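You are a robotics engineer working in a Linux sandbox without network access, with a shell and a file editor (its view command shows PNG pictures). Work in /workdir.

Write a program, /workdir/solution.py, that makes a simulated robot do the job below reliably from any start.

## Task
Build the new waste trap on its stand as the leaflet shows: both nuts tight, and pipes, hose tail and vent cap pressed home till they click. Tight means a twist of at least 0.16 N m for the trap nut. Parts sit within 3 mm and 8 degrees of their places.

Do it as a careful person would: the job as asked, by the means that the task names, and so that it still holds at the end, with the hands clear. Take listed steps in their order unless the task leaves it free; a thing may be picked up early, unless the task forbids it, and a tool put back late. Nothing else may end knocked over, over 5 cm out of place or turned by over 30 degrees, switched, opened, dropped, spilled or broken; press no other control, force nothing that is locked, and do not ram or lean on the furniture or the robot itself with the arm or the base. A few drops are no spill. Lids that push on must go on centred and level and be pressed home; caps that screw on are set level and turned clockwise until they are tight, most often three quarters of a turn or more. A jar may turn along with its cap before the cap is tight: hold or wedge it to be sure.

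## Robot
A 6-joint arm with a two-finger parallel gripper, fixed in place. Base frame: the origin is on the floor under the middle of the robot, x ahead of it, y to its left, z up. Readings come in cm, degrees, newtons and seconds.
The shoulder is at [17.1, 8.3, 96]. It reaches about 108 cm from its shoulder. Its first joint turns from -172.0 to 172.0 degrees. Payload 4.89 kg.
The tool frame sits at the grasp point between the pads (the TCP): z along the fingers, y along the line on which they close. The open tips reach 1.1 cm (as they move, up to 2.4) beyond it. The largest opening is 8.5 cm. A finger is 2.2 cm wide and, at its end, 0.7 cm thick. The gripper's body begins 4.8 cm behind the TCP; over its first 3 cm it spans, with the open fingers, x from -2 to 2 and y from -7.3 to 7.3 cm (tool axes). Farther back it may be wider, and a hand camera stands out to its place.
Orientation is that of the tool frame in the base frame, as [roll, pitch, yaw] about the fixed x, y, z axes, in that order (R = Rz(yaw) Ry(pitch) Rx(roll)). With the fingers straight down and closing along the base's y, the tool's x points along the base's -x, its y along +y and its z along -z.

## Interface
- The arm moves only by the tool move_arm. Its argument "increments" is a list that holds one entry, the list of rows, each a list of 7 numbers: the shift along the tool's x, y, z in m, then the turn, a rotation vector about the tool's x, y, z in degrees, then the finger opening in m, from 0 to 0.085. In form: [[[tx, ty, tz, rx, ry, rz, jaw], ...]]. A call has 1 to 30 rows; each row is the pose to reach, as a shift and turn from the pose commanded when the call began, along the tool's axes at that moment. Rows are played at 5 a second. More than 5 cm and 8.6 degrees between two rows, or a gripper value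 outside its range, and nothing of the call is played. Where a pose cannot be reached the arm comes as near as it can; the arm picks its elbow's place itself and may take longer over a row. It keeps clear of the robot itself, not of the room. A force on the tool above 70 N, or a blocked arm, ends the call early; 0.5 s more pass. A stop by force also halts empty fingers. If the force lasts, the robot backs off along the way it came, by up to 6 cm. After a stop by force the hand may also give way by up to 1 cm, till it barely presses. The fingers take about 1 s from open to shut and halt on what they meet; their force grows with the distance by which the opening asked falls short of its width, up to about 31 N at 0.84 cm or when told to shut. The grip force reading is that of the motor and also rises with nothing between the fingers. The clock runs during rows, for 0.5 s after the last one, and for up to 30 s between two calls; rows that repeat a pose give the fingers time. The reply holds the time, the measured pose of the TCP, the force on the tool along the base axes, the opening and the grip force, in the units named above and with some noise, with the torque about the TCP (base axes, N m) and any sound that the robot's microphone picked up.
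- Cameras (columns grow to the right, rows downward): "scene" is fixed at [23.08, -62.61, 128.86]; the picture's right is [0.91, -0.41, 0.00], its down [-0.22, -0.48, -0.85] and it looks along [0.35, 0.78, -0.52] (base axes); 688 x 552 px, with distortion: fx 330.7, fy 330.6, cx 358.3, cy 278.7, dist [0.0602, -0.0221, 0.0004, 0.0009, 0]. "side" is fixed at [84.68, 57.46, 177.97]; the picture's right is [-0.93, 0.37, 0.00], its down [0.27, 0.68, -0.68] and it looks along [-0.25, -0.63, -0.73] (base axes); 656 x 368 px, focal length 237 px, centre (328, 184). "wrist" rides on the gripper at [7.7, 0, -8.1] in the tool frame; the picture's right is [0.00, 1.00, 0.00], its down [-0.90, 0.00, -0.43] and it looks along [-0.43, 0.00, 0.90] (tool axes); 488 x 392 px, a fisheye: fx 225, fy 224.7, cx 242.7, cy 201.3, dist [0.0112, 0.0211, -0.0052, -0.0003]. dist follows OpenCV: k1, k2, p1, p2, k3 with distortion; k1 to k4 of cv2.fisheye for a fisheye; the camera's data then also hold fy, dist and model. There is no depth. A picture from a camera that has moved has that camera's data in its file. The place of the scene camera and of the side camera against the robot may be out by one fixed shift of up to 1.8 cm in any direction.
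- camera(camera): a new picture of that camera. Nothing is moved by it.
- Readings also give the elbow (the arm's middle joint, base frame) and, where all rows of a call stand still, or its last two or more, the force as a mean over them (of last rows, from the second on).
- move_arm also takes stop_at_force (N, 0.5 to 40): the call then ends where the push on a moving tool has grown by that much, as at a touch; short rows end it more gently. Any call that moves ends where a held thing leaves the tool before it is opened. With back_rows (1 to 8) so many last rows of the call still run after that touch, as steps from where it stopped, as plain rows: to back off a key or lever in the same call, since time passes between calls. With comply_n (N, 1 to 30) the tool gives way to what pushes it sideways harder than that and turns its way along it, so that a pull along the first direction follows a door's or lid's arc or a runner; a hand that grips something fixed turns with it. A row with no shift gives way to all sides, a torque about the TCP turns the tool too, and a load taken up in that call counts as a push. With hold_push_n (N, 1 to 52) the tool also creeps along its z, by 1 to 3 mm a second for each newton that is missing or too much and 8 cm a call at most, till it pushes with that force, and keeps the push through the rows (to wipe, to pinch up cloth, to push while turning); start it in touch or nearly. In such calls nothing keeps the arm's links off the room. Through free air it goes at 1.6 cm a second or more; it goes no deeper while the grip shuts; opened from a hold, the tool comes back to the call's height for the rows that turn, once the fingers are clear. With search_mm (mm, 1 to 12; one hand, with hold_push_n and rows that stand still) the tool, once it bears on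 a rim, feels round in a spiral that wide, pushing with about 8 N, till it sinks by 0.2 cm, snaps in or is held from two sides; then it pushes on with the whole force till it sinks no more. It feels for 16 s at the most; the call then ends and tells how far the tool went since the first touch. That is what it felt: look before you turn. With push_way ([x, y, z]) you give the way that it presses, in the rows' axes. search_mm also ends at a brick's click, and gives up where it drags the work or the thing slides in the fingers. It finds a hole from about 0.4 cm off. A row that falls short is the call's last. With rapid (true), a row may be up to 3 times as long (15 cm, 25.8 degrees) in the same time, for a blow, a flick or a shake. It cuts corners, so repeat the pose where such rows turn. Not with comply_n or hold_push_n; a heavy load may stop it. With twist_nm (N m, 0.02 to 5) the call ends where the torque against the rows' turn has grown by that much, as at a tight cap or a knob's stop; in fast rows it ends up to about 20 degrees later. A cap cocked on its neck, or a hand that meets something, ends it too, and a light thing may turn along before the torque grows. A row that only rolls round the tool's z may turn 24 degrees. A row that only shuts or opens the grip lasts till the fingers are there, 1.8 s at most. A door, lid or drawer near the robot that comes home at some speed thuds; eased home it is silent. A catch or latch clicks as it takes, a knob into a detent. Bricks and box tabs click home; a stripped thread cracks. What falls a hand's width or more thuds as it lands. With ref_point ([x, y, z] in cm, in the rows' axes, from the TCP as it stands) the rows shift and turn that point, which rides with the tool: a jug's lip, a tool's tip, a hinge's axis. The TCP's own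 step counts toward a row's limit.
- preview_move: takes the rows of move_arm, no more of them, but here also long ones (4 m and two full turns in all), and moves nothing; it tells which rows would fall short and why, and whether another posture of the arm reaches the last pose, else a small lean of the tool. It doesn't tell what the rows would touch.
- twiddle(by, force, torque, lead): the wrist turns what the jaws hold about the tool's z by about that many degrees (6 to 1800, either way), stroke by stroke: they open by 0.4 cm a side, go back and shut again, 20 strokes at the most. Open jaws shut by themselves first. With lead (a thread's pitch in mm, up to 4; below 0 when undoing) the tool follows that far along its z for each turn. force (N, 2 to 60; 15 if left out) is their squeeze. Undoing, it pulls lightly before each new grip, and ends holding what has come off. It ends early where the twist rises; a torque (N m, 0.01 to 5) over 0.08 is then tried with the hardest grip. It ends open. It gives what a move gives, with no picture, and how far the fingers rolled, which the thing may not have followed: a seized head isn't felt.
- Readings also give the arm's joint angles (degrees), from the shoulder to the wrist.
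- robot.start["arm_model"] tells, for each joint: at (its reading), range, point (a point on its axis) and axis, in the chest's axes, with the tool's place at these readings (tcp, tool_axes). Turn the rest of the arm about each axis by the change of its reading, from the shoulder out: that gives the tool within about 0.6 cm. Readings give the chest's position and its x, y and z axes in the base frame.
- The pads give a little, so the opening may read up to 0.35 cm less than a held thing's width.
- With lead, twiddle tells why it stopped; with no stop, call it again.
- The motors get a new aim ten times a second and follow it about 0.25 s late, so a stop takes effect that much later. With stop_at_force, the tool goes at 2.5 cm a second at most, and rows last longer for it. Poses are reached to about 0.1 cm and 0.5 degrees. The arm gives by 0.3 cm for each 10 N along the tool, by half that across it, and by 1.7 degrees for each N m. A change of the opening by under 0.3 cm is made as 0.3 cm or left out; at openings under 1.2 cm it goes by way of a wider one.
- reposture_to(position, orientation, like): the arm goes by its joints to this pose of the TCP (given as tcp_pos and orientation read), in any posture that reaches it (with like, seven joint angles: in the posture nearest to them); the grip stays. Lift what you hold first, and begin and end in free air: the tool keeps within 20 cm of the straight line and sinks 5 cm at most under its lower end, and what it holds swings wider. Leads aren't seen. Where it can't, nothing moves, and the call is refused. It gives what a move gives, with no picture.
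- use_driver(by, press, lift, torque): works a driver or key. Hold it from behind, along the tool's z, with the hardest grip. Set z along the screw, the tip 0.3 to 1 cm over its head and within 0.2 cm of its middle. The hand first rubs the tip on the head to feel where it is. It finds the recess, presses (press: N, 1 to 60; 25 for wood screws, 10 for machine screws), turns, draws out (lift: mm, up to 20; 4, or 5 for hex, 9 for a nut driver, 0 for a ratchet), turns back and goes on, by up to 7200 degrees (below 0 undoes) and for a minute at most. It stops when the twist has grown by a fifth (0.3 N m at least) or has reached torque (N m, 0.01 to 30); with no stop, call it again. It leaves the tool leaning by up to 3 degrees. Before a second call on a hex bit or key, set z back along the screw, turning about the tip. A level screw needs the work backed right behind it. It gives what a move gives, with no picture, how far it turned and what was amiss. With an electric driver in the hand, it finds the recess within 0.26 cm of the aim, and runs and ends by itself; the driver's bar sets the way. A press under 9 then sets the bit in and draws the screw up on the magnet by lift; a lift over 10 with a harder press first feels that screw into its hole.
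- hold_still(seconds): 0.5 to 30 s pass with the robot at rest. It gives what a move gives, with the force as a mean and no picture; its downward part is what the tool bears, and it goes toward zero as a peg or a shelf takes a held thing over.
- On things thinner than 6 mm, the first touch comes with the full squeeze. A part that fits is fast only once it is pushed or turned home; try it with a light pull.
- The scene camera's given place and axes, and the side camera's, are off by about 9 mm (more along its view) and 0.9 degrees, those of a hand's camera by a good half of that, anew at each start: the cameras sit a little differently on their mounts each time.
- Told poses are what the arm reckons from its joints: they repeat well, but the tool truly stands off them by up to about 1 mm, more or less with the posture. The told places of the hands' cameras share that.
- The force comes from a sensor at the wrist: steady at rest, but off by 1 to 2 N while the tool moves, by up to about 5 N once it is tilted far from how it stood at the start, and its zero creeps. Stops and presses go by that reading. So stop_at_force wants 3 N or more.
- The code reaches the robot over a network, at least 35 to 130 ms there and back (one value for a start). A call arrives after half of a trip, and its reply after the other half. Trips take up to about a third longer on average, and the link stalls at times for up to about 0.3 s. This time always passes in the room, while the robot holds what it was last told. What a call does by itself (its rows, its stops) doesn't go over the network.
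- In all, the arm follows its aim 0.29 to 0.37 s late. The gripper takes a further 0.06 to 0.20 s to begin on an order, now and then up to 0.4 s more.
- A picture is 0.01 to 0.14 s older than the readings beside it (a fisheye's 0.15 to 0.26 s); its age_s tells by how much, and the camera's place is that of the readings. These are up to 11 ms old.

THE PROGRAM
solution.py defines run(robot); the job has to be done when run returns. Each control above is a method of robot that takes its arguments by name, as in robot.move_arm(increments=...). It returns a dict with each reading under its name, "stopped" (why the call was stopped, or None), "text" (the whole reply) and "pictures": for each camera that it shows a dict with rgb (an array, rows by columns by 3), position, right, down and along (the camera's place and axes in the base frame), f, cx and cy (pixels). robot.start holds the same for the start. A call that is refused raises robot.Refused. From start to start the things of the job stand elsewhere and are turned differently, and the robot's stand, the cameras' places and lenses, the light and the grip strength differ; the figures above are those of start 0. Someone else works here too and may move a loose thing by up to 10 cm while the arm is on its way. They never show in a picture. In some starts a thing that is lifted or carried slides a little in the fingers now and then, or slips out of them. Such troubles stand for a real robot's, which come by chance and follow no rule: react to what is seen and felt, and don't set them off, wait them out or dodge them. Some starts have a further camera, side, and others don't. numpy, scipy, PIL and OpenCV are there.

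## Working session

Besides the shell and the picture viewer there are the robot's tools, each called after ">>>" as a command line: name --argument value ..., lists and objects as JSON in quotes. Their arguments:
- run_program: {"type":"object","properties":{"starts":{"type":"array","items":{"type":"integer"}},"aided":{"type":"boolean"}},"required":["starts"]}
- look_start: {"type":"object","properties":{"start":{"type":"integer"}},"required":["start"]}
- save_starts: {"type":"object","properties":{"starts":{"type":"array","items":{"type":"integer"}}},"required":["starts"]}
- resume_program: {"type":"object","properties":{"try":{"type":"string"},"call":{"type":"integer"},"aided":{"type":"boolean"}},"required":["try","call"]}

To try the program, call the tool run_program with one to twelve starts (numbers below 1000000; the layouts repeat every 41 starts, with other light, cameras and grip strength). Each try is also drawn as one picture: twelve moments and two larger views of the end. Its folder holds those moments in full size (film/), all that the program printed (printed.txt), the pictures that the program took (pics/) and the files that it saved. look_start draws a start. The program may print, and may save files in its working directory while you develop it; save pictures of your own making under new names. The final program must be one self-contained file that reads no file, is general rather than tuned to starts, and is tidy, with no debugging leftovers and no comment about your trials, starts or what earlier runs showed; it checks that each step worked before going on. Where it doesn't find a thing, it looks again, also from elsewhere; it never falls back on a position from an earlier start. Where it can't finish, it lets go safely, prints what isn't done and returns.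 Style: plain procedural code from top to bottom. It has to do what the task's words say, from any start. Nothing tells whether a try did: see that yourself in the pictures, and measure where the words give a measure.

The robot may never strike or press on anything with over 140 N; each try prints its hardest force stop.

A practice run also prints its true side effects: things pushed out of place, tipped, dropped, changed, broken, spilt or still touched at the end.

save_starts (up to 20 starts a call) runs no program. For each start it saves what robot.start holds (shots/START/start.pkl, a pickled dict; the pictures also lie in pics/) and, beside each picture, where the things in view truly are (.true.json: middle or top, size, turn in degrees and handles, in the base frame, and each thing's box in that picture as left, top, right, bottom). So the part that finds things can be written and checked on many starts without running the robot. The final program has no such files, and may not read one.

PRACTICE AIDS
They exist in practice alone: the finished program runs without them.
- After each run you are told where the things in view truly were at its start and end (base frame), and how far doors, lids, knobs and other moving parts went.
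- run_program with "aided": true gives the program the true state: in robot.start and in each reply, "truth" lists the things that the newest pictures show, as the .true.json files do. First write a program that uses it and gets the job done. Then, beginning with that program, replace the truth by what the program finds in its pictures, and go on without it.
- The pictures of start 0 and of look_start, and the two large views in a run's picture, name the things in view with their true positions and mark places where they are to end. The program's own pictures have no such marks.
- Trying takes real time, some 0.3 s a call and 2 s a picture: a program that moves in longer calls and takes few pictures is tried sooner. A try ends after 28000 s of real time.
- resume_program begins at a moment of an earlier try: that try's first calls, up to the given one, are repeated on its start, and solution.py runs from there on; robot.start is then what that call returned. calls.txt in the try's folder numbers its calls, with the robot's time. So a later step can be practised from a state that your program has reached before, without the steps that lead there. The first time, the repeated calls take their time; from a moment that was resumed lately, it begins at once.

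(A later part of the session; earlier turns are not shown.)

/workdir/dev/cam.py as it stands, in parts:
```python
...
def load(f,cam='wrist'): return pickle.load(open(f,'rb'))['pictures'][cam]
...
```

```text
truly, at the end (base frame, cm): red seal middle [53.1, 5.6, 76.5], turned -90.0 degrees; red seal middle [53.1, -3.6, 76.5], turned -90.0 degrees; waste gasket middle [53.1, 24.5, 76.5], turned -90.0 degrees; waste bowl middle [68.6, 34.5, 77.4], turned -90.0 degrees; basket strainer middle [61.3, 18.3, 77.0], turned 144.0 degrees; blue check valve middle [51.4, -16.7, 76.4], turned 134.0 degrees; yellow vent float middle [52.3, -36.6, 76.3], turned -140.0 degrees; trap nut middle [53.5, 33.6, 76.1], turned -134.0 degrees; trap nut middle [60.7, -28.8, 76.1], turned -126.0 degrees; inlet pipe middle [77.3, 28.3, 76.5], turned -83.0 degrees; hose tail middle [76.8, -28.4, 76.5], turned 3.0 degrees; outlet tee middle [50.6, -27.9, 77.1], turned 171.0 degrees; vent cap middle [73.9, -34.9, 76.6], turned 165.0 degrees; trap bend stand middle [68.1, 1.0, 80.6], turned -90.0 degrees; teal work board middle [62.6, 1.0, 76.2], turned -90.0 degrees; waste trap leaflet middle [92.4, -1.6, 87.3], turned -81.0 degrees
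namespace(base=array([5.99e+00, 1.00e-02, 9.60e+01]), side=np.float64(13.409344), upper=np.float64(42.50328902329964), fore=np.float64(39.198801001431455), knuckle=np.float64(9.994447999999998), hand=np.float64(24.212608999999993))
None [64.78, -26.99, 95.21] [ 64.78 -27.    95.24] [-34.1, 29.5, 0.0, 78.9, 98.4, 96.6, -33.5] -34.1 -33.5 [23.7, -11.12, 133.01] [ 23.3 -11.7 133. ]
None [55.84, 1.01, 93.78] [55.86  1.   93.75] [-17.2, 0.3, 0.0, 128.6, 145.9, 84.6, -16.6] -17.2 -16.6 [6.42, 0.61, 138.51] [  6.2  -0.  138.5]
None [64.87, 28.92, 95.23] [64.78 29.   95.24] [13.4, 30.6, 0.0, 76.7, 95.6, 87.3, 13.2] 13.3 13.2 [26.9, 5.7, 132.62] [ 27.1   5.  132.6]
None [66.31, 30.86, 95.26] [66.28 30.84 95.28] [15.7, 27.8, 0.0, 83.4, 111.3, 90.0, 95.9] 15.7 95.9 [24.89, 6.0, 133.59] [ 25.1   5.4 133.6]
None [66.24, 7.72, 94.21] [66.28  7.77 94.14] [0.6, 21.4, 0.0, 95.8, 117.1, 105.0, 80.5] 0.5 80.5 [21.48, 0.89, 135.6] [2.150e+01 1.000e-01 1.356e+02]
None [66.29, -25.15, 95.33] [ 66.28 -25.16  95.28] [-34.4, 24.8, 0.0, 87.8, 112.5, 90.2, 45.8] -34.4 45.8 [21.11, -9.5, 134.58] [ 20.7 -10.1 134.6]
None [66.32, -28.81, 95.28] [ 66.28 -28.84  95.28] [-37.1, 26.6, 0.0, 85.2, 111.9, 90.0, -117.4] -37.1 -117.4 [21.6, -10.91, 134.0] [ 21.2 -11.5 134. ]
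None [66.28, -5.72, 94.16] [66.28 -5.77 94.14] [-23.9, 20.5, 0.0, 95.6, 109.9, 76.3, -104.6] -23.9 -104.6 [19.9, -5.41, 135.79] [ 19.6  -6.  135.8]
None [66.36, 27.17, 95.28] [66.28 27.16 95.28] [12.6, 25.7, 0.0, 86.5, 112.4, 90.1, -67.2] 12.6 -67.2 [23.79, 4.7, 134.3] [ 24.    4.  134.3]
None [67.11, -0.29, 95.25] [67.03 -0.2  95.28] [-12.9, 19.3, 0.0, 95.9, 115.5, 90.0, -152.7] -13.0 -152.8 [19.8, -2.5, 136.1] [ 19.7  -3.1 136.1]

start 37: the program ran to its end; ended at 32 s after 20 calls; force stops 0; side effects: none; picture: runs/010_start37/film.png
truly, at the start (base frame, cm): red seal middle [68.1, 5.6, 76.5], turned -90.0 degrees; red seal middle [68.1, -3.6, 76.5], turned -90.0 degrees; waste gasket middle [68.1, 24.5, 76.5], turned -90.0 degrees; waste bowl middle [83.6, 34.5, 77.4], turned -90.0 degrees; basket strainer middle [68.4, 33.1, 77.0], turned -145.0 degrees; blue check valve middle [87.4, -27.1, 76.4], turned 11.0 degrees; yellow vent float middle [74.7, 3.0, 76.3], turned -92.0 degrees; trap nut middle [68.1, 15.3, 76.1], turned -90.0 degrees; trap nut middle [65.0, -12.4, 76.1], turned 24.0 degrees; inlet pipe middle [87.2, 21.4, 76.8], turned 81.0 degrees; hose tail middle [61.7, -35.4, 75.9], turned -151.0 degrees; outlet tee middle [78.5, -16.2, 77.1], turned 169.0 degrees; vent cap middle [93.5, -27.6, 76.1], turned 55.0 degrees
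truly, at the end (base frame, cm): red seal middle [68.1, 5.6, 76.5], turned -90.0 degrees; red seal middle [68.1, -3.6, 76.5], turned -90.0 degrees; waste gasket middle [68.1, 24.5, 76.5], turned -90.0 degrees; waste bowl middle [83.6, 34.5, 77.4], turned -90.0 degrees; basket strainer middle [68.4, 33.1, 77.0], turned -145.0 degrees; blue check valve middle [87.4, -27.1, 76.4], turned 11.0 degrees; yellow vent float middle [74.7, 3.0, 76.3], turned -92.0 degrees; trap nut middle [68.1, 15.3, 76.1], turned -90.0 degrees; trap nut middle [65.0, -12.4, 76.1], turned 24.0 degrees; inlet pipe middle [87.2, 21.4, 76.8], turned 81.0 degrees; hose tail middle [61.7, -35.4, 75.9], turned -151.0 degrees; outlet tee middle [78.5, -16.2, 77.1], turned 169.0 degrees; vent cap middle [93.5, -27.6, 76.1], turned 55.0 degrees; trap bend stand middle [83.1, 1.0, 80.6], turned -90.0 degrees; teal work board middle [77.6, 1.0, 76.2], turned -90.0 degrees; waste trap leaflet middle [109.6, -1.7, 87.3], turned -96.0 degrees
namespace(base=array([ 6.  ,  0.  , 95.99]), side=np.float64(13.398881999999999), upper=np.float64(42.49820300435568), fore=np.float64(39.20179451217963), knuckle=np.float64(9.998127000000004), hand=np.float64(24.202479999999998))
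None [79.68, -27.02, 95.25] [ 79.78 -27.    95.24] [-28.2, 51.3, 0.0, 41.4, 82.1, 95.7, -27.7] -28.2 -27.7 [35.61, -14.99, 122.6] [ 35.2 -15.7 122.6]
None [70.9, 1.02, 93.73] [70.86  1.   93.75] [-12.5, 19.4, 0.0, 105.3, 142.2, 86.1, -11.7] -12.5 -11.6 [19.9, -2.41, 136.11] [ 19.8  -3.1 136.1]
None [79.67, 29.04, 95.21] [79.78 29.   95.24] [11.1, 52.8, 0.0, 38.2, 79.2, 87.7, 10.8] 11.1 10.8 [39.09, 7.18, 121.7] [ 39.2   6.5 121.7]
None [81.32, 30.79, 95.29] [81.28 30.84 95.28] [12.8, 47.6, 0.0, 49.9, 97.5, 90.1, 92.5] 12.8 92.5 [36.49, 7.61, 124.6] [ 36.6   7.  124.6]
None [81.21, 7.76, 94.15] [81.28  7.77 94.14] [0.4, 40.4, 0.0, 65.6, 106.2, 104.8, 80.3] 0.4 80.3 [33.48, 0.89, 128.4] [ 33.5   0.2 128.4]
None [81.13, -25.14, 95.44] [ 81.28 -25.16  95.28] [-28.2, 43.9, 0.0, 56.5, 100.5, 90.2, 52.0] -28.2 52.0 [32.29, -13.31, 126.6] [ 31.9 -13.9 126.6]
None [81.29, -28.81, 95.27] [ 81.28 -28.84  95.28] [-30.4, 46.4, 0.0, 52.2, 98.5, 90.4, -110.3] -30.4 -110.3 [32.89, -15.01, 125.3] [ 32.6 -15.6 125.3]
None [81.24, -5.77, 94.28] [81.28 -5.77 94.14] [-19.2, 39.9, 0.0, 65.0, 99.7, 75.9, -100.1] -19.2 -100.1 [32.01, -8.3, 128.6] [ 31.7  -9.  128.6]
None [81.42, 27.12, 95.33] [81.28 27.16 95.28] [10.2, 45.5, 0.0, 53.8, 99.4, 90.0, -69.7] 10.1 -69.8 [35.7, 6.02, 125.81] [ 35.8   5.3 125.8]
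None [81.92, -0.18, 95.23] [82.03 -0.2  95.28] [-10.4, 39.0, 0.0, 65.1, 104.0, 89.8, -150.0] -10.4 -150.1 [32.4, -4.1, 129.01] [ 32.3  -4.8 129. ]

start 40: the program ran to its end; ended at 31 s after 20 calls; force stops 0; side effects: none; picture: runs/010_start40/film.png
truly, at the start (base frame, cm): red seal middle [68.1, 20.6, 76.5], turned -90.0 degrees; red seal middle [68.1, 11.4, 76.5], turned -90.0 degrees; waste gasket middle [68.1, 39.5, 76.5], turned -90.0 degrees; waste bowl middle [97.1, 50.0, 76.5], turned -20.0 degrees; basket strainer middle [65.6, 50.1, 77.0], turned 54.0 degrees; blue check valve middle [73.0, 4.0, 76.4], turned -21.0 degrees; yellow vent float middle [94.3, -21.4, 75.0], turned -90.0 degrees; trap nut middle [64.0, 31.2, 76.1], turned 66.0 degrees; trap nut middle [74.1, -3.9, 76.1], turned 154.0 degrees; inlet pipe middle [78.0, 39.8, 76.8], turned -5.0 degrees; hose tail middle [64.9, -9.5, 76.5], turned -91.0 degrees; outlet tee middle [73.2, -19.8, 77.1], turned -106.0 degrees; vent cap middle [63.4, -2.3, 76.6], turned 58.0 degrees
truly, at the end (base frame, cm): red seal middle [68.1, 20.6, 76.5], turned -90.0 degrees; red seal middle [68.1, 11.4, 76.5], turned -90.0 degrees; waste gasket middle [68.1, 39.5, 76.5], turned -90.0 degrees; waste bowl middle [97.1, 50.0, 76.5], turned -20.0 degrees; basket strainer middle [65.6, 50.1, 77.0], turned 54.0 degrees; blue check valve middle [73.0, 4.0, 76.4], turned -21.0 degrees; yellow vent float middle [94.3, -21.4, 75.0], turned -90.0 degrees; trap nut middle [64.0, 31.2, 76.1], turned 66.0 degrees; trap nut middle [74.1, -3.9, 76.1], turned 154.0 degrees; inlet pipe middle [78.0, 39.8, 76.8], turned -5.0 degrees; hose tail middle [64.9, -9.5, 76.5], turned -91.0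 degrees; outlet tee middle [73.2, -19.8, 77.1], turned -106.0 degrees; vent cap middle [63.4, -2.3, 76.6], turned 58.0 degrees; trap bend stand middle [83.1, 16.0, 80.6], turned -90.0 degrees; teal work board middle [77.6, 16.0, 76.2], turned -90.0 degrees; waste trap leaflet middle [109.3, 18.7, 87.3], turned -93.0 degrees
namespace(base=array([ 5.99,  0.  , 96.01]), side=np.float64(13.397001000000001), upper=np.float64(42.500722537451715), fore=np.float64(39.19506303634862), knuckle=np.float64(10.005970000000001), hand=np.float64(24.20553200000001))
None [79.68, -12.06, 95.21] [ 79.78 -12.    95.24] [-18.3, 44.6, 0.0, 53.3, 86.6, 93.9, -18.1] -18.4 -18.1 [34.48, -8.69, 126.28] [ 34.3  -9.4 126.2]
None [70.99, 16.08, 93.82] [70.86 16.   93.75] [2.7, 22.1, 0.0, 101.3, 141.4, 91.0, 2.6] 2.7 2.6 [22.0, 1.5, 135.41] [ 22.    0.8 135.4]
None [78.07, 42.93, 95.46] [78.05 42.94 95.33] [19.9, 56.7, 0.0, 31.7, 83.0, 84.4, 19.5] 19.9 19.5 [39.19, 12.81, 119.29] [ 39.4  12.1 119.3]
None [81.3, 45.8, 95.3] [81.28 45.84 95.28] [22.6, 63.6, 0.0, 19.7, 83.6, 90.3, 102.8] 22.7 102.8 [40.9, 15.3, 114.9] [ 41.1  14.7 114.9]
None [81.23, 22.71, 94.02] [81.28 22.77 94.14] [11.5, 46.9, 0.0, 53.4, 97.0, 104.6, 91.9] 11.5 92.0 [36.31, 6.91, 125.01] [ 36.4   6.2 125. ]
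None [81.26, -10.11, 95.24] [ 81.28 -10.16  95.28] [-17.8, 38.9, 0.0, 65.4, 104.4, 89.9, 62.1] -17.8 62.1 [31.59, -7.49, 129.1] [ 31.4  -8.2 129.1]
None [81.26, -13.88, 95.28] [ 81.28 -13.84  95.28] [-20.5, 39.9, 0.0, 63.6, 103.4, 90.0, -100.3] -20.6 -100.4 [31.82, -8.89, 128.59] [ 31.5  -9.6 128.6]
None [81.22, 9.3, 94.14] [81.28  9.23 94.14] [-7.9, 38.8, 0.0, 67.8, 104.3, 75.2, -88.1] -7.9 -88.1 [32.5, -3.0, 129.1] [ 32.4  -3.7 129.1]
None [81.16, 42.16, 95.22] [81.28 42.16 95.28] [20.3, 57.5, 0.0, 31.7, 89.4, 89.9, -59.7] 20.3 -59.7 [39.41, 13.07, 118.91] [ 39.6  12.4 118.8]
None [82.12, 14.78, 95.4] [82.03 14.8  95.28] [1.1, 41.3, 0.0, 60.9, 102.3, 90.1, -139.1] 1.1 -139.1 [34.1, 1.19, 127.89] [ 34.    0.5 127.9]
```

```bash
cd /workdir && ls && ls src dev runs && cat src/a_head.py src/c_arm.py
```

```text
dev
pics
runs
shots
solution.py
src
start0
dev:
ba.py
body.py
cam.py
dist.py
joint.py
lib0.py
lib1.py
listtruth.py
meas.py
mont.py
t1.py
t2.py
t3.py
tab.py
vis0.py

runs:
002_start1
005_start1
006_start0
007_start0
008_start0
009_start0
010_start1
010_start12
010_start13
010_start2
010_start24
010_start26
010_start28
010_start31
010_start37
010_start4
010_start40
010_start7

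src:
a_head.py
c_arm.py
"""Builds the waste trap on its stand, step by step as the leaflet shows.

Lengths are in cm and angles in degrees. A pose is a pair (position, rotation matrix) in the base frame.
"""
import itertools
from types import SimpleNamespace

import cv2
import numpy as np
from scipy.spatial.transform import Rotation

job = SimpleNamespace()  # everything that is known during one run


class Trouble(Exception):
    """A step did not work out."""


# ---------------------------------------------------------------- geometry

X, Y, Z = np.eye(3)
DOWN = np.diag([-1.0, 1.0, -1.0])


def unit(v):
    v = np.asarray(v, float)
    return v / (np.linalg.norm(v, axis=-1, keepdims=True) + 1e-12)


def turn(rotvec):
    return Rotation.from_rotvec(rotvec, degrees=True).as_matrix()


def rotvec_of(rot):
    return Rotation.from_matrix(rot).as_rotvec(degrees=True)


def angle_between(a, b):
    return np.degrees(np.arccos(np.clip(unit(a) @ unit(b), -1, 1)))


def swing(a, b):
    """Rotation vector of the shortest turn that takes direction a to direction b."""
    return unit(np.cross(a, b)) * angle_between(a, b)


def heading(v):
    return np.degrees(np.arctan2(v[1], v[0]))


def level(azimuth):
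    return np.array([np.cos(np.radians(azimuth)), np.sin(np.radians(azimuth)), 0.0])


def wrap(angle):
    return (angle + 180) % 360 - 180


def compose(a, b):
    return a[0] + a[1] @ b[0], a[1] @ b[1]


def invert(a):
    return -a[1].T @ a[0], a[1].T


def shifted(pose, offset):
    return pose[0] + offset, pose[1]


def placed(points, pose):
    return points @ pose[1].T + pose[0]


# ---------------------------------------------------------------- the arm

def measure_arm(start):
    model = start["arm_model"]
    point = np.array(model["point"]) + start["chest position"]
    axis = np.array(model["axis"])
    tcp = np.array(model["tcp"]) + start["chest position"]
    job.arm = SimpleNamespace(
        base=point[0], side=(point[6] - point[0]) @ axis[1],
        upper=np.linalg.norm(np.cross(point[3] - point[1], axis[1])),
        fore=np.linalg.norm(np.cross(point[4] - point[3], axis[1])),
        knuckle=(point[4] - point[6]) @ axis[5], hand=(tcp - point[5]) @ axis[6])


def posture(pose):
    """Base angle, wrist roll and the joints' places for a tool pose; None where the arm cannot go."""
    arm, along = job.arm, pose[1][:, 2]
    wrist = pose[0] - along * arm.hand
    out = wrist - arm.base
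    if np.hypot(*out[:2]) < 28:
        return None
    base_angle = heading(out) - np.degrees(np.arcsin(arm.side / np.hypot(*out[:2])))
    ahead, across = level(base_angle), level(base_angle + 90)
    if abs(across @ along) > 0.9:
        return None
    link = unit(np.cross(across, along))
    knuckle = wrist + link * arm.knuckle
    reach = np.array([(knuckle - arm.base) @ ahead, knuckle[2] - arm.base[2]])
    span = np.linalg.norm(reach)
    roll = np.degrees(np.arctan2(np.cross(link, pose[1][:, 0]) @ along, link @ pose[1][:, 0]))
    if not 24 < span < arm.upper + arm.fore - 0.8:
        return None
    rise = np.arctan2(reach[1], reach[0]) + np.arccos(
        (arm.upper ** 2 + span ** 2 - arm.fore ** 2) / (2 * arm.upper * span))
    elbow = arm.base + arm.upper * (ahead * np.cos(rise) + Z * np.sin(rise))
    return SimpleNamespace(base_angle=base_angle, roll=roll, wrist=wrist, knuckle=knuckle, elbow=elbow,
                           link=link, across=across, spare=arm.upper + arm.fore - span)


def reachable(pose):
    joints = posture(pose)
    return joints is not None and abs(joints.roll) < 168


def lean_and_spin(pose):
    """Splits an orientation into a lean off the vertical and a spin that keeps the wrist roll in range."""
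    lean = swing(-Z, pose[1][:, 2])
    spin = heading((turn(-lean) @ pose[1] @ DOWN)[:, 0])
    joints = posture(pose)
    if joints is not None:
        spin += 360 * np.round((joints.base_angle - joints.roll - spin) / 360)
    return lean, spin


def leg(a, b, step=4.5):
    """Poses along a straight line from a to b, one for each row."""
    (lean_a, spin_a), (lean_b, spin_b) = lean_and_spin(a), lean_and_spin(b)
    sweep = np.linalg.norm(lean_b - lean_a) + abs(spin_b - spin_a)
    count = int(np.ceil(max(np.linalg.norm(b[0] - a[0]) / step, sweep / 8, 1)))
    return [(a[0] + t * (b[0] - a[0]),
             turn(lean_a + t * (lean_b - lean_a)) @ turn(Z * (spin_a + t * (spin_b - spin_a))) @ DOWN)
            for t in np.arange(1, count + 1) / count]


def note(reply):
    job.pose = (np.array(reply["tcp_pos"], float),
                Rotation.from_euler("xyz", reply["orientation"], degrees=True).as_matrix())
    job.width = reply["grip_width"]
    job.reply = reply
    return reply


def play(rows, **options):
    """Plays rows of (shift in cm, turn in degrees) along the tool's axes with the present jaw order."""
    rows = [[*(float(v) / 100 for v in row[:3]), *(float(v) for v in row[3:]), job.jaw / 100] for row in rows]
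    return note(job.robot.move_arm(increments=[rows], **options))


def follow(poses, rest=1, **options):
    """Moves through the poses and returns the last reply; a stop ends the move."""
    poses = list(poses) + [poses[-1]] * rest
    for first in range(0, len(poses), 30):
        back = invert(job.pose)
        steps = [compose(back, pose) for pose in poses[first:first + 30]]
        reply = play([[*shift, *rotvec_of(rot)] for shift, rot in steps], **options)
        if reply["stopped"]:
            break
    return reply


def move(pose, step=4.5, **options):
    return follow(leg(job.pose, pose, step), **options)


def set_jaw(opening, rows=2):
    job.jaw = float(np.clip(opening, 0, 8.5))
    return play([[0] * 6] * rows)
```

```bash
cd /workdir && cat dev/lib1.py dev/body.py dev/vis0.py dev/cam.py dev/mont.py
```

```text
import numpy as np, cv2, pickle
from scipy.spatial.transform import Rotation as Rot
class S: pass
def take(r):
    S.p=np.array(r['tcp_pos'],float); S.R=Rot.from_euler('xyz',r['orientation'],degrees=True).as_matrix(); S.last=r; return r
def init(robot):
    S.robot=robot; r=robot.start
    if 'tcp_pos' not in r: r=robot.hold_still(seconds=0.5)
    take(r); S.jaw=min(8.5,r['grip_width']) if r['finger_force']<8 else 0
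def show(tag,r=None):
    r=r or S.last
    extra=[l for l in r['text'].split('\n') if l.split(':')[0] not in('time','tcp_pos','orientation','wrist_force','wrist_torque','grip_width','finger_force','joint angles','elbow','chest position','chest axes',"joints allow a turn about the tool's z of")]
    print(tag,'t',r['time'],r['tcp_pos'],r['orientation'],'F',r['wrist_force'],'T',r['wrist_torque'],'w',r['grip_width'],r['finger_force'],r['stopped'] or '',*extra)
def play(rows,**kw): return take(S.robot.move_arm(increments=[[[float(v) for v in x] for x in rows]],**kw))
def go(p,R=None,jaw=None,step=4.5,ang=8,rest=1,**kw):
    R=S.R if R is None else R; S.jaw=S.jaw if jaw is None else jaw
    while True:
        d=S.R.T@(np.array(p)-S.p); rv=Rot.from_matrix(S.R.T@R).as_rotvec(degrees=True)
        n=max(1,int(np.ceil(max(np.linalg.norm(d)/step,np.linalg.norm(rv)/ang))))
        rows=[[*(d*k/n/100),*(rv*k/n),S.jaw/100] for k in range(1,n+1)]
        part=rows[:30-rest]; r=play(part+[part[-1]]*rest,**kw)
        if r['stopped'] or len(part)==n: return r
def grip(w,n=3): S.jaw=w; return play([[0,0,0,0,0,0,w/100]]*n)
def snap(name,cam='wrist'):
    r=S.robot.camera(camera=cam); r['reading']={k:v for k,v in S.last.items() if k!='pictures'}; pickle.dump(r,open(f'{name}.pkl','wb'))
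    cv2.imwrite(f'{name}.png',r['pictures'][cam]['rgb'][:,:,::-1]); return r
def truth(r,name): print('   truth',[(t['centre'],t['yaw'],t['tilt']) for t in r['truth'] if name in t['name']])
DOWN=np.diag([-1.,1,-1])
def Rz(a): return Rot.from_euler('z',a,degrees=True).as_matrix()
def Ry(a): return Rot.from_euler('y',a,degrees=True).as_matrix()
def Rx(a): return Rot.from_euler('x',a,degrees=True).as_matrix()
CAM=np.array([7.7,0,-8.1])
def tip(w): return 1.1+np.sqrt(5.75**2-(3.7-(8.54-w)/2)**2)-4.4
def unit(v): v=np.asarray(v,float); return v/np.linalg.norm(v)
def frame(a,b):
    a=unit(a); b=unit(b-a*(a@np.array(b,float))); return np.array([b,np.cross(a,b),a]).T
def gr(az,phi,h,d,w,flip=1,px=0):
    u=np.array([np.cos(np.radians(az)),np.sin(np.radians(az)),0]); e=np.array([0,0,1.]); c,s=np.cos(np.radians(phi)),np.sin(np.radians(phi))
    z=-(c*e+s*u); x=flip*(c*u-s*e); R=np.array([x,np.cross(z,x),z]).T
    return R, e*h-z*(tip(w)-d)-x*px
import pickle
def view_pose(target,yaw,dist,lean0=np.zeros(3)):
    for t in range(0,50,6):
        out=unit((target-job.arm.base)*[1,1,0])
        R=turn(np.cross(out,Z)*t+lean0)@turn(Z*yaw)@DOWN
        p=target-R@(np.array([-0.33,0,0.944])*dist+[7.7,0,-8.1])
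        if reachable((p,R)): return p,R
def run(robot):
    job.robot=robot; note(robot.start); job.jaw=8.5; measure_arm(robot.start); print(job.arm)
    seals=sorted([t['centre'] for t in robot.start['truth'] if t['name']=='red seal'])
    b=np.array([seals[0][0]+9.5,(seals[0][1]+seals[1][1])/2,76])
    for k,(x,y,yaw,lx,ly) in enumerate(((0,-28,0,0,12),(1,0,0,0,-18),(0,28,0,0,12),(4,28,-80,0,0),(4,0,-80,-15,0),(4,-28,-80,0,0),(4,-28,80,0,0),(4,0,80,15,0),(4,28,80,0,0),(3,0,140,0,0))):
        pose=view_pose(b+[x,y,0],yaw,29,np.array([lx,ly,0.])); r=move(pose,rest=2); j=posture(job.pose)
        print(r['stopped'],r['tcp_pos'],pose[0].round(2),r['joint angles'],round(j.base_angle,1),round(j.roll,1),r['elbow'],j.elbow.round(1))
        q=robot.camera(camera='wrist'); q['reading']={k:v for k,v in r.items() if k!='pictures'}; pickle.dump(q,open(f'v_{k}.pkl','wb'))
import numpy as np, cv2, pickle, glob
from scipy.spatial.transform import Rotation as Rot
def unit(v): v=np.asarray(v,float); return v/(np.linalg.norm(v,axis=-1,keepdims=True)+1e-12)
def mkview(p,c):
    A=np.array([p['right'],p['down'],p['along']],float); u,s,vt=np.linalg.svd(A); A=(u@vt).T
    return dict(img=p['rgb'].astype(np.float32),pos=p['position']+A@c[:3],R=A@Rot.from_rotvec(c[3:6]).as_matrix(),f=np.array([p['f'],p['fy']]),c=np.array([p['cx'],p['cy']]),d=p['dist'])
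def loadv(f,c): return mkview(pickle.load(open(f,'rb'))['pictures']['wrist'],c)
def project(v,X):
    q=(X-v['pos'])@v['R']; r=np.hypot(q[...,0],q[...,1])+1e-12; th=np.arctan2(r,q[...,2]); t2=th*th; d=v['d']
    td=th*(1+t2*(d[0]+t2*(d[1]+t2*(d[2]+t2*d[3]))))
    return v['c']+v['f']*q[...,:2]*(td/r)[...,None]
def tube(z0,z1,ri,ro,o=(0,0,0),a=(0,0,1)):
    a=unit(a); return [*(np.array(o)+a*z0),*a,ri,ro,z1-z0]
def moved(T,R,p):
    W=np.array(T,float); W[:,:3]=W[:,:3]@R.T+p; W[:,3:6]=W[:,3:6]@R.T; return W
def hit(W,o,D,shrink=0.):
    rel=o-W[:,:3]; a=W[:,3:6]; oa=(rel*a).sum(1); op=rel-oa[:,None]*a
    da=D@a.T; da=np.where(abs(da)<1e-9,1e-9,da); A=np.maximum(1-da*da,1e-12); B=D@op.T; C=(op*op).sum(1)
    def span(r):
        disc=B*B-A*(C-r*r); s=np.sqrt(np.maximum(disc,0)); return (-B-s)/A,(-B+s)/A
    s1=(shrink-oa)/da; s2=(W[:,8]-shrink-oa)/da
    t1,t2=span(W[:,7]-shrink); u1,u2=span(np.where(W[:,6]>0,W[:,6]+shrink,0))
    en=np.maximum(t1,np.minimum(s1,s2)); le=np.minimum(t2,np.maximum(s1,s2))
    en=np.where((u1<=en)&(en<u2),u2,en)
    return np.where((en<le)&(en>0),en,np.inf).min(1)
def edges(W,cam,N=40,M=12):
    X=[];T=[];ph=np.arange(N)*2*np.pi/N; fr=(np.arange(M)+.5)/M
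    for w in W:
        o,a,ri,ro,L=w[:3],w[3:6],*w[6:]
        e1=unit(np.cross(a,[0.31,0.53,0.79])); e2=np.cross(a,e1)
        rad=np.cos(ph)[:,None]*e1+np.sin(ph)[:,None]*e2; tan=np.cross(a,rad)
        for r in ((ro,ri) if ri>0 else (ro,)):
            for z in (0,L): X.append(o+a*z+r*rad); T.append(tan)
        v=cam-o; v=v-(v@a)*a; dd=np.linalg.norm(v); v=v/dd; c=min(ro/dd,1); s=np.sqrt(1-c*c)
        m=M
        for sg in (1,-1):
            X.append(o+ro*(c*v+sg*s*np.cross(a,v))+((np.arange(m)+.5)/m*L)[:,None]*a); T.append(np.tile(a,(m,1)))
    return np.vstack(X),np.vstack(T)
def visible(W,v,X,T):
    d=X-v['pos']; dist=np.linalg.norm(d,axis=1); D=d/dist[:,None]
    ok=hit(W,v['pos'],D,0.015)>dist-0.05
    w=unit(np.cross(T,D)); hp=hit(W,v['pos'],unit(d+0.1*w)); hm=hit(W,v['pos'],unit(d-0.1*w))
    side=np.isinf(hp)*1.-np.isinf(hm)
    w=np.where(side[:,None]<0,-w,w)
    return ok,side!=0,w
def sample(img,uv):
    return cv2.remap(img,uv[...,0].astype(np.float32),uv[...,1].astype(np.float32),cv2.INTER_CUBIC)
def search(v,uv,n,rng):
    s=np.arange(-rng-1,rng+1.01,0.5); P=sample(v['img'],uv[:,None]+s[None,:,None]*n[:,None])
    g=np.linalg.norm(P[:,2:]-P[:,:-2],axis=2); s=s[1:-1]
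    pk=(g[:,1:-1]>=g[:,2:])&(g[:,1:-1]>=g[:,:-2])
    sc=pk*np.minimum(g[:,1:-1],60)*np.exp(-.5*(s[1:-1]/(0.6*rng))**2); k=sc.argmax(1)+1; i=np.arange(len(k))
    a,b,c=g[i,k-1],g[i,k],g[i,k+1]
    return s[k]+0.25*(a-c)/np.minimum(a-2*b+c,-1e-6), np.where(sc.max(1)>0,b,0)
def fit(build,x,free,views,rngs=(5,4,3,2,1.5,1.5,1.5),inner=0.4,prior=0.3):
    x=dict(x); x0=dict(x)
    for rng in rngs:
        J=[];r=[];wt=[]
        W=build(x); Ws=[build({**x,k:x[k]+1e-4}) for k in free]
        for v in views:
            X,T=edges(W,v['pos']); ok,sil,w=visible(W,v,X,T); uv=project(v,X)
            t=unit(project(v,X+0.01*T)-uv); n=np.stack([t[:,1],-t[:,0]],1)
            ok&=(uv[:,1]<245)|(abs(uv[:,0]-243)<65)
            if rng>2.5: ok&=sil
            s,g=search(v,uv[ok],n[ok],rng)
            J.append(np.stack([((project(v,edges(Wk,v['pos'])[0])-uv)*n).sum(1)[ok]/1e-4 for Wk in Ws],1)); r.append(s)
            wt.append(np.clip((g-5)/25,0,1)*np.where(sil[ok],1,inner))
        J=np.vstack(J); r=np.concatenate(r); wt=np.concatenate(wt); dx=np.zeros(len(free)); pr=np.array([x0[k]-x[k] for k in free])
        for _ in range(6):
            e=r-J@dx; w=wt/(1+(e/(0.25*rng))**2)
            dx=np.linalg.solve(J.T@(J*w[:,None])+np.eye(len(free))/prior**2,J.T@(w*r)+pr/prior**2)
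        for k,dk in zip(free,dx): x[k]+=dk
    return x,np.median(abs(e[wt>.3]))
def overlay(W,v,half=None,size=300,draw=True):
    X,T=edges(W,v['pos'],60,16); ok,sil,w=visible(W,v,X,T); uv=project(v,X)
    lo,hi=uv.min(0),uv.max(0); c=(lo+hi)/2; half=half or max(hi-lo)/2+6; k=size/(2*half)
    M=np.array([[k,0,size/2-k*c[0]],[0,k,size/2-k*c[1]]]); im=cv2.warpAffine(np.clip(v['img'],0,255).astype(np.uint8),M,(size,size),flags=cv2.INTER_CUBIC)
    if draw:
        for q,s in zip(uv[ok]@M[:,:2].T+M[:,2],sil[ok]): cv2.circle(im,(int(q[0]*16),int(q[1]*16)),14,(255,0,255) if s else (0,90,255),-1,cv2.LINE_AA,4)
    return im
import numpy as np, cv2, pickle
def axes(p): return np.array([p['right'],p['down'],p['along']],float)
def project(p,X):
    X=np.asarray(X,float); q=(X-np.array(p['position']))@axes(p).T
    d=p.get('dist'); fy=p.get('fy',p['f'])
    if p.get('model')=='fisheye':
        r=np.hypot(q[...,0],q[...,1])+1e-12; th=np.arctan2(r,q[...,2]); t2=th*th
        td=th*(1+t2*(d[0]+t2*(d[1]+t2*(d[2]+t2*d[3])))); x=q[...,0]/r*td; y=q[...,1]/r*td
    else:
        x=q[...,0]/q[...,2]; y=q[...,1]/q[...,2]
        if d is not None:
            r2=x*x+y*y; k=1+r2*(d[0]+r2*(d[1]+r2*d[4]))
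            x,y=x*k+2*d[2]*x*y+d[3]*(r2+2*x*x), y*k+d[2]*(r2+2*y*y)+2*d[3]*x*y
    return np.stack([p['cx']+p['f']*x,p['cy']+fy*y],-1)
def rect(p,o,u,v,w,h,s):
    a,b=np.meshgrid((np.arange(int(w*s))/s-w/2),(np.arange(int(h*s))/s-h/2))
    X=np.array(o)+a[...,None]*u+b[...,None]*v
    m=project(p,X).astype(np.float32)
    return cv2.remap(p['rgb'],m[...,0],m[...,1],cv2.INTER_CUBIC)
def load(f,cam='wrist'): return pickle.load(open(f,'rb'))['pictures'][cam]
def save(f,im): cv2.imwrite(f,im[:,:,::-1] if im.ndim==3 else im)
import sys,cv2,numpy as np
# usage: mont.py out cols scale [crop x0,y0,x1,y1|-] files...
out,cols,sc,crop=sys.argv[1],int(sys.argv[2]),float(sys.argv[3]),sys.argv[4]
ims=[]
for f in sys.argv[5:]:
    im=cv2.imread(f)
    if im is None: continue
    if crop!='-':
        x0,y0,x1,y1=map(int,crop.split(',')); im=im[y0:y1,x0:x1]
    im=cv2.resize(im,None,fx=sc,fy=sc,interpolation=cv2.INTER_CUBIC if sc>1 else cv2.INTER_AREA)
    cv2.putText(im,f.split('/')[-1][:-4],(3,12),0,0.42,(0,255,255),1); ims.append(im)
h=max(i.shape[0] for i in ims); w=max(i.shape[1] for i in ims)
ims=[cv2.copyMakeBorder(i,0,h-i.shape[0],0,w-i.shape[1],0) for i in ims]
while len(ims)%cols: ims.append(np.zeros_like(ims[0]))
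cv2.imwrite(out,np.vstack([np.hstack(ims[i:i+cols]) for i in range(0,len(ims),cols)]))
```

View /workdir/start0/pics/000_scene.png

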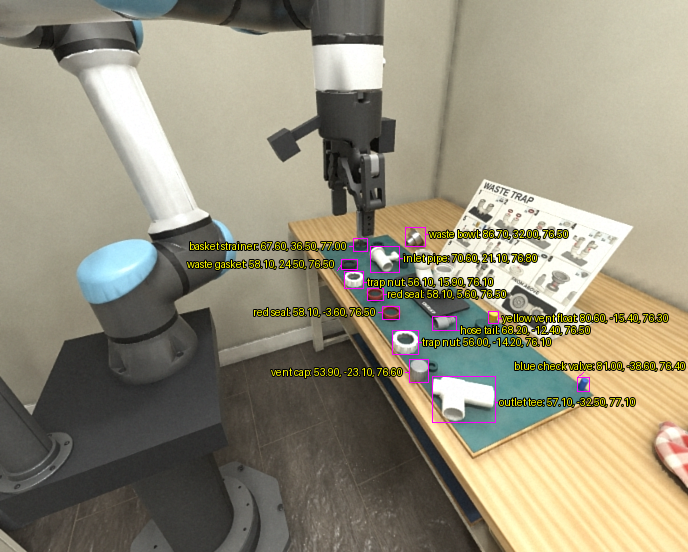

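```bash
cd /workdir && mkdir -p /tmp/v && python -c "
import pickle,cv2
for s in (1,2,4,7,12,13,24,26,28,31,37,40):
    for k in range(10):
        q=pickle.load(open(f'runs/010_start{s}/v_{k}.pkl','rb'))
        cv2.imwrite(f'/tmp/v/s{s}_{k}.png',q['pictures']['wrist']['rgb'][:,:,::-1])
" && python dev/mont.py /tmp/m.png 4 1 - /tmp/v/s1_?.png; python - <<'E'
import pickle
q=pickle.load(open('/workdir/runs/010_start1/v_1.pkl','rb'))
for t in q['truth']: print(t)
E
```

```text
{'name': 'red seal', 'centre': [58.1, 15.6, 76.5], 'size': [4.4, 4.4, 0.9], 'yaw': -90.0, 'tilt': 0, 'foot_top_z': [76.1, 77.0]}
{'name': 'red seal', 'centre': [58.1, 6.4, 76.5], 'size': [4.4, 4.4, 0.9], 'yaw': -90.0, 'tilt': 0, 'foot_top_z': [76.1, 77.0]}
{'name': 'waste gasket', 'centre': [58.1, 34.5, 76.5], 'size': [5.2, 5.2, 0.8], 'yaw': -90.0, 'tilt': 0, 'foot_top_z': [76.1, 76.9]}
{'name': 'waste bowl', 'centre': [59.7, 45.6, 77.4], 'size': [8.0, 8.0, 4.6], 'yaw': -142.0, 'tilt': 0, 'foot_top_z': [75.1, 79.7]}
{'name': 'basket strainer', 'centre': [54.4, 23.7, 77.0], 'size': [5.1, 5.1, 3.8], 'yaw': -9.0, 'tilt': 0, 'foot_top_z': [75.1, 78.9]}
{'name': 'blue check valve', 'centre': [64.9, 10.0, 76.4], 'size': [1.2, 1.2, 2.7], 'yaw': -64.0, 'tilt': 0, 'foot_top_z': [75.1, 77.8]}
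{'name': 'yellow vent float', 'centre': [74.3, -20.0, 76.3], 'size': [2.0, 2.0, 2.4], 'yaw': -70.0, 'tilt': 0, 'foot_top_z': [75.1, 77.5]}
{'name': 'trap nut', 'centre': [83.4, 43.3, 75.8], 'size': [5.7, 5.7, 2.1], 'yaw': -169.0, 'tilt': 16, 'foot_top_z': [73.9, 77.7]}
{'name': 'trap nut', 'centre': [82.4, -18.2, 76.1], 'size': [5.7, 5.7, 2.1], 'yaw': -67.0, 'tilt': 23, 'foot_top_z': [73.6, 78.5]}
{'name': 'inlet pipe', 'centre': [72.5, 27.4, 76.8], 'size': [9.9, 5.2, 8.6], 'yaw': -108.0, 'tilt': 85, 'foot_top_z': [72.9, 80.8]}
{'name': 'hose tail', 'centre': [67.4, -12.4, 76.5], 'size': [2.9, 2.9, 5.0], 'yaw': 25.0, 'tilt': 90, 'foot_top_z': [75.1, 78.0]}
{'name': 'outlet tee', 'centre': [67.3, -5.2, 77.1], 'size': [7.3, 4.2, 10.6], 'yaw': 7.0, 'tilt': 90, 'foot_top_z': [74.9, 79.4]}
{'name': 'vent cap', 'centre': [65.0, -24.7, 76.6], 'size': [3.5, 3.5, 3.1], 'yaw': -171.0, 'tilt': 0, 'foot_top_z': [75.1, 78.2]}
{'name': 'trap bend stand', 'centre': [73.1, 11.0, 80.6], 'size': [21.0, 12.0, 11.0], 'yaw': -90.0, 'tilt': 0, 'foot_top_z': [75.1, 86.1]}
{'name': 'teal work board', 'centre': [67.6, 11.0, 76.2], 'size': [84.0, 29.6, 4.5], 'yaw': -90.0, 'tilt': 0, 'foot_top_z': [74.0, 78.5]}
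{'name': 'waste trap leaflet', 'centre': [97.6, 14.1, 87.3], 'size': [42.0, 19.3, 26.5], 'yaw': -85.0, 'tilt': 0, 'foot_top_z': [74.0, 100.5]}
```

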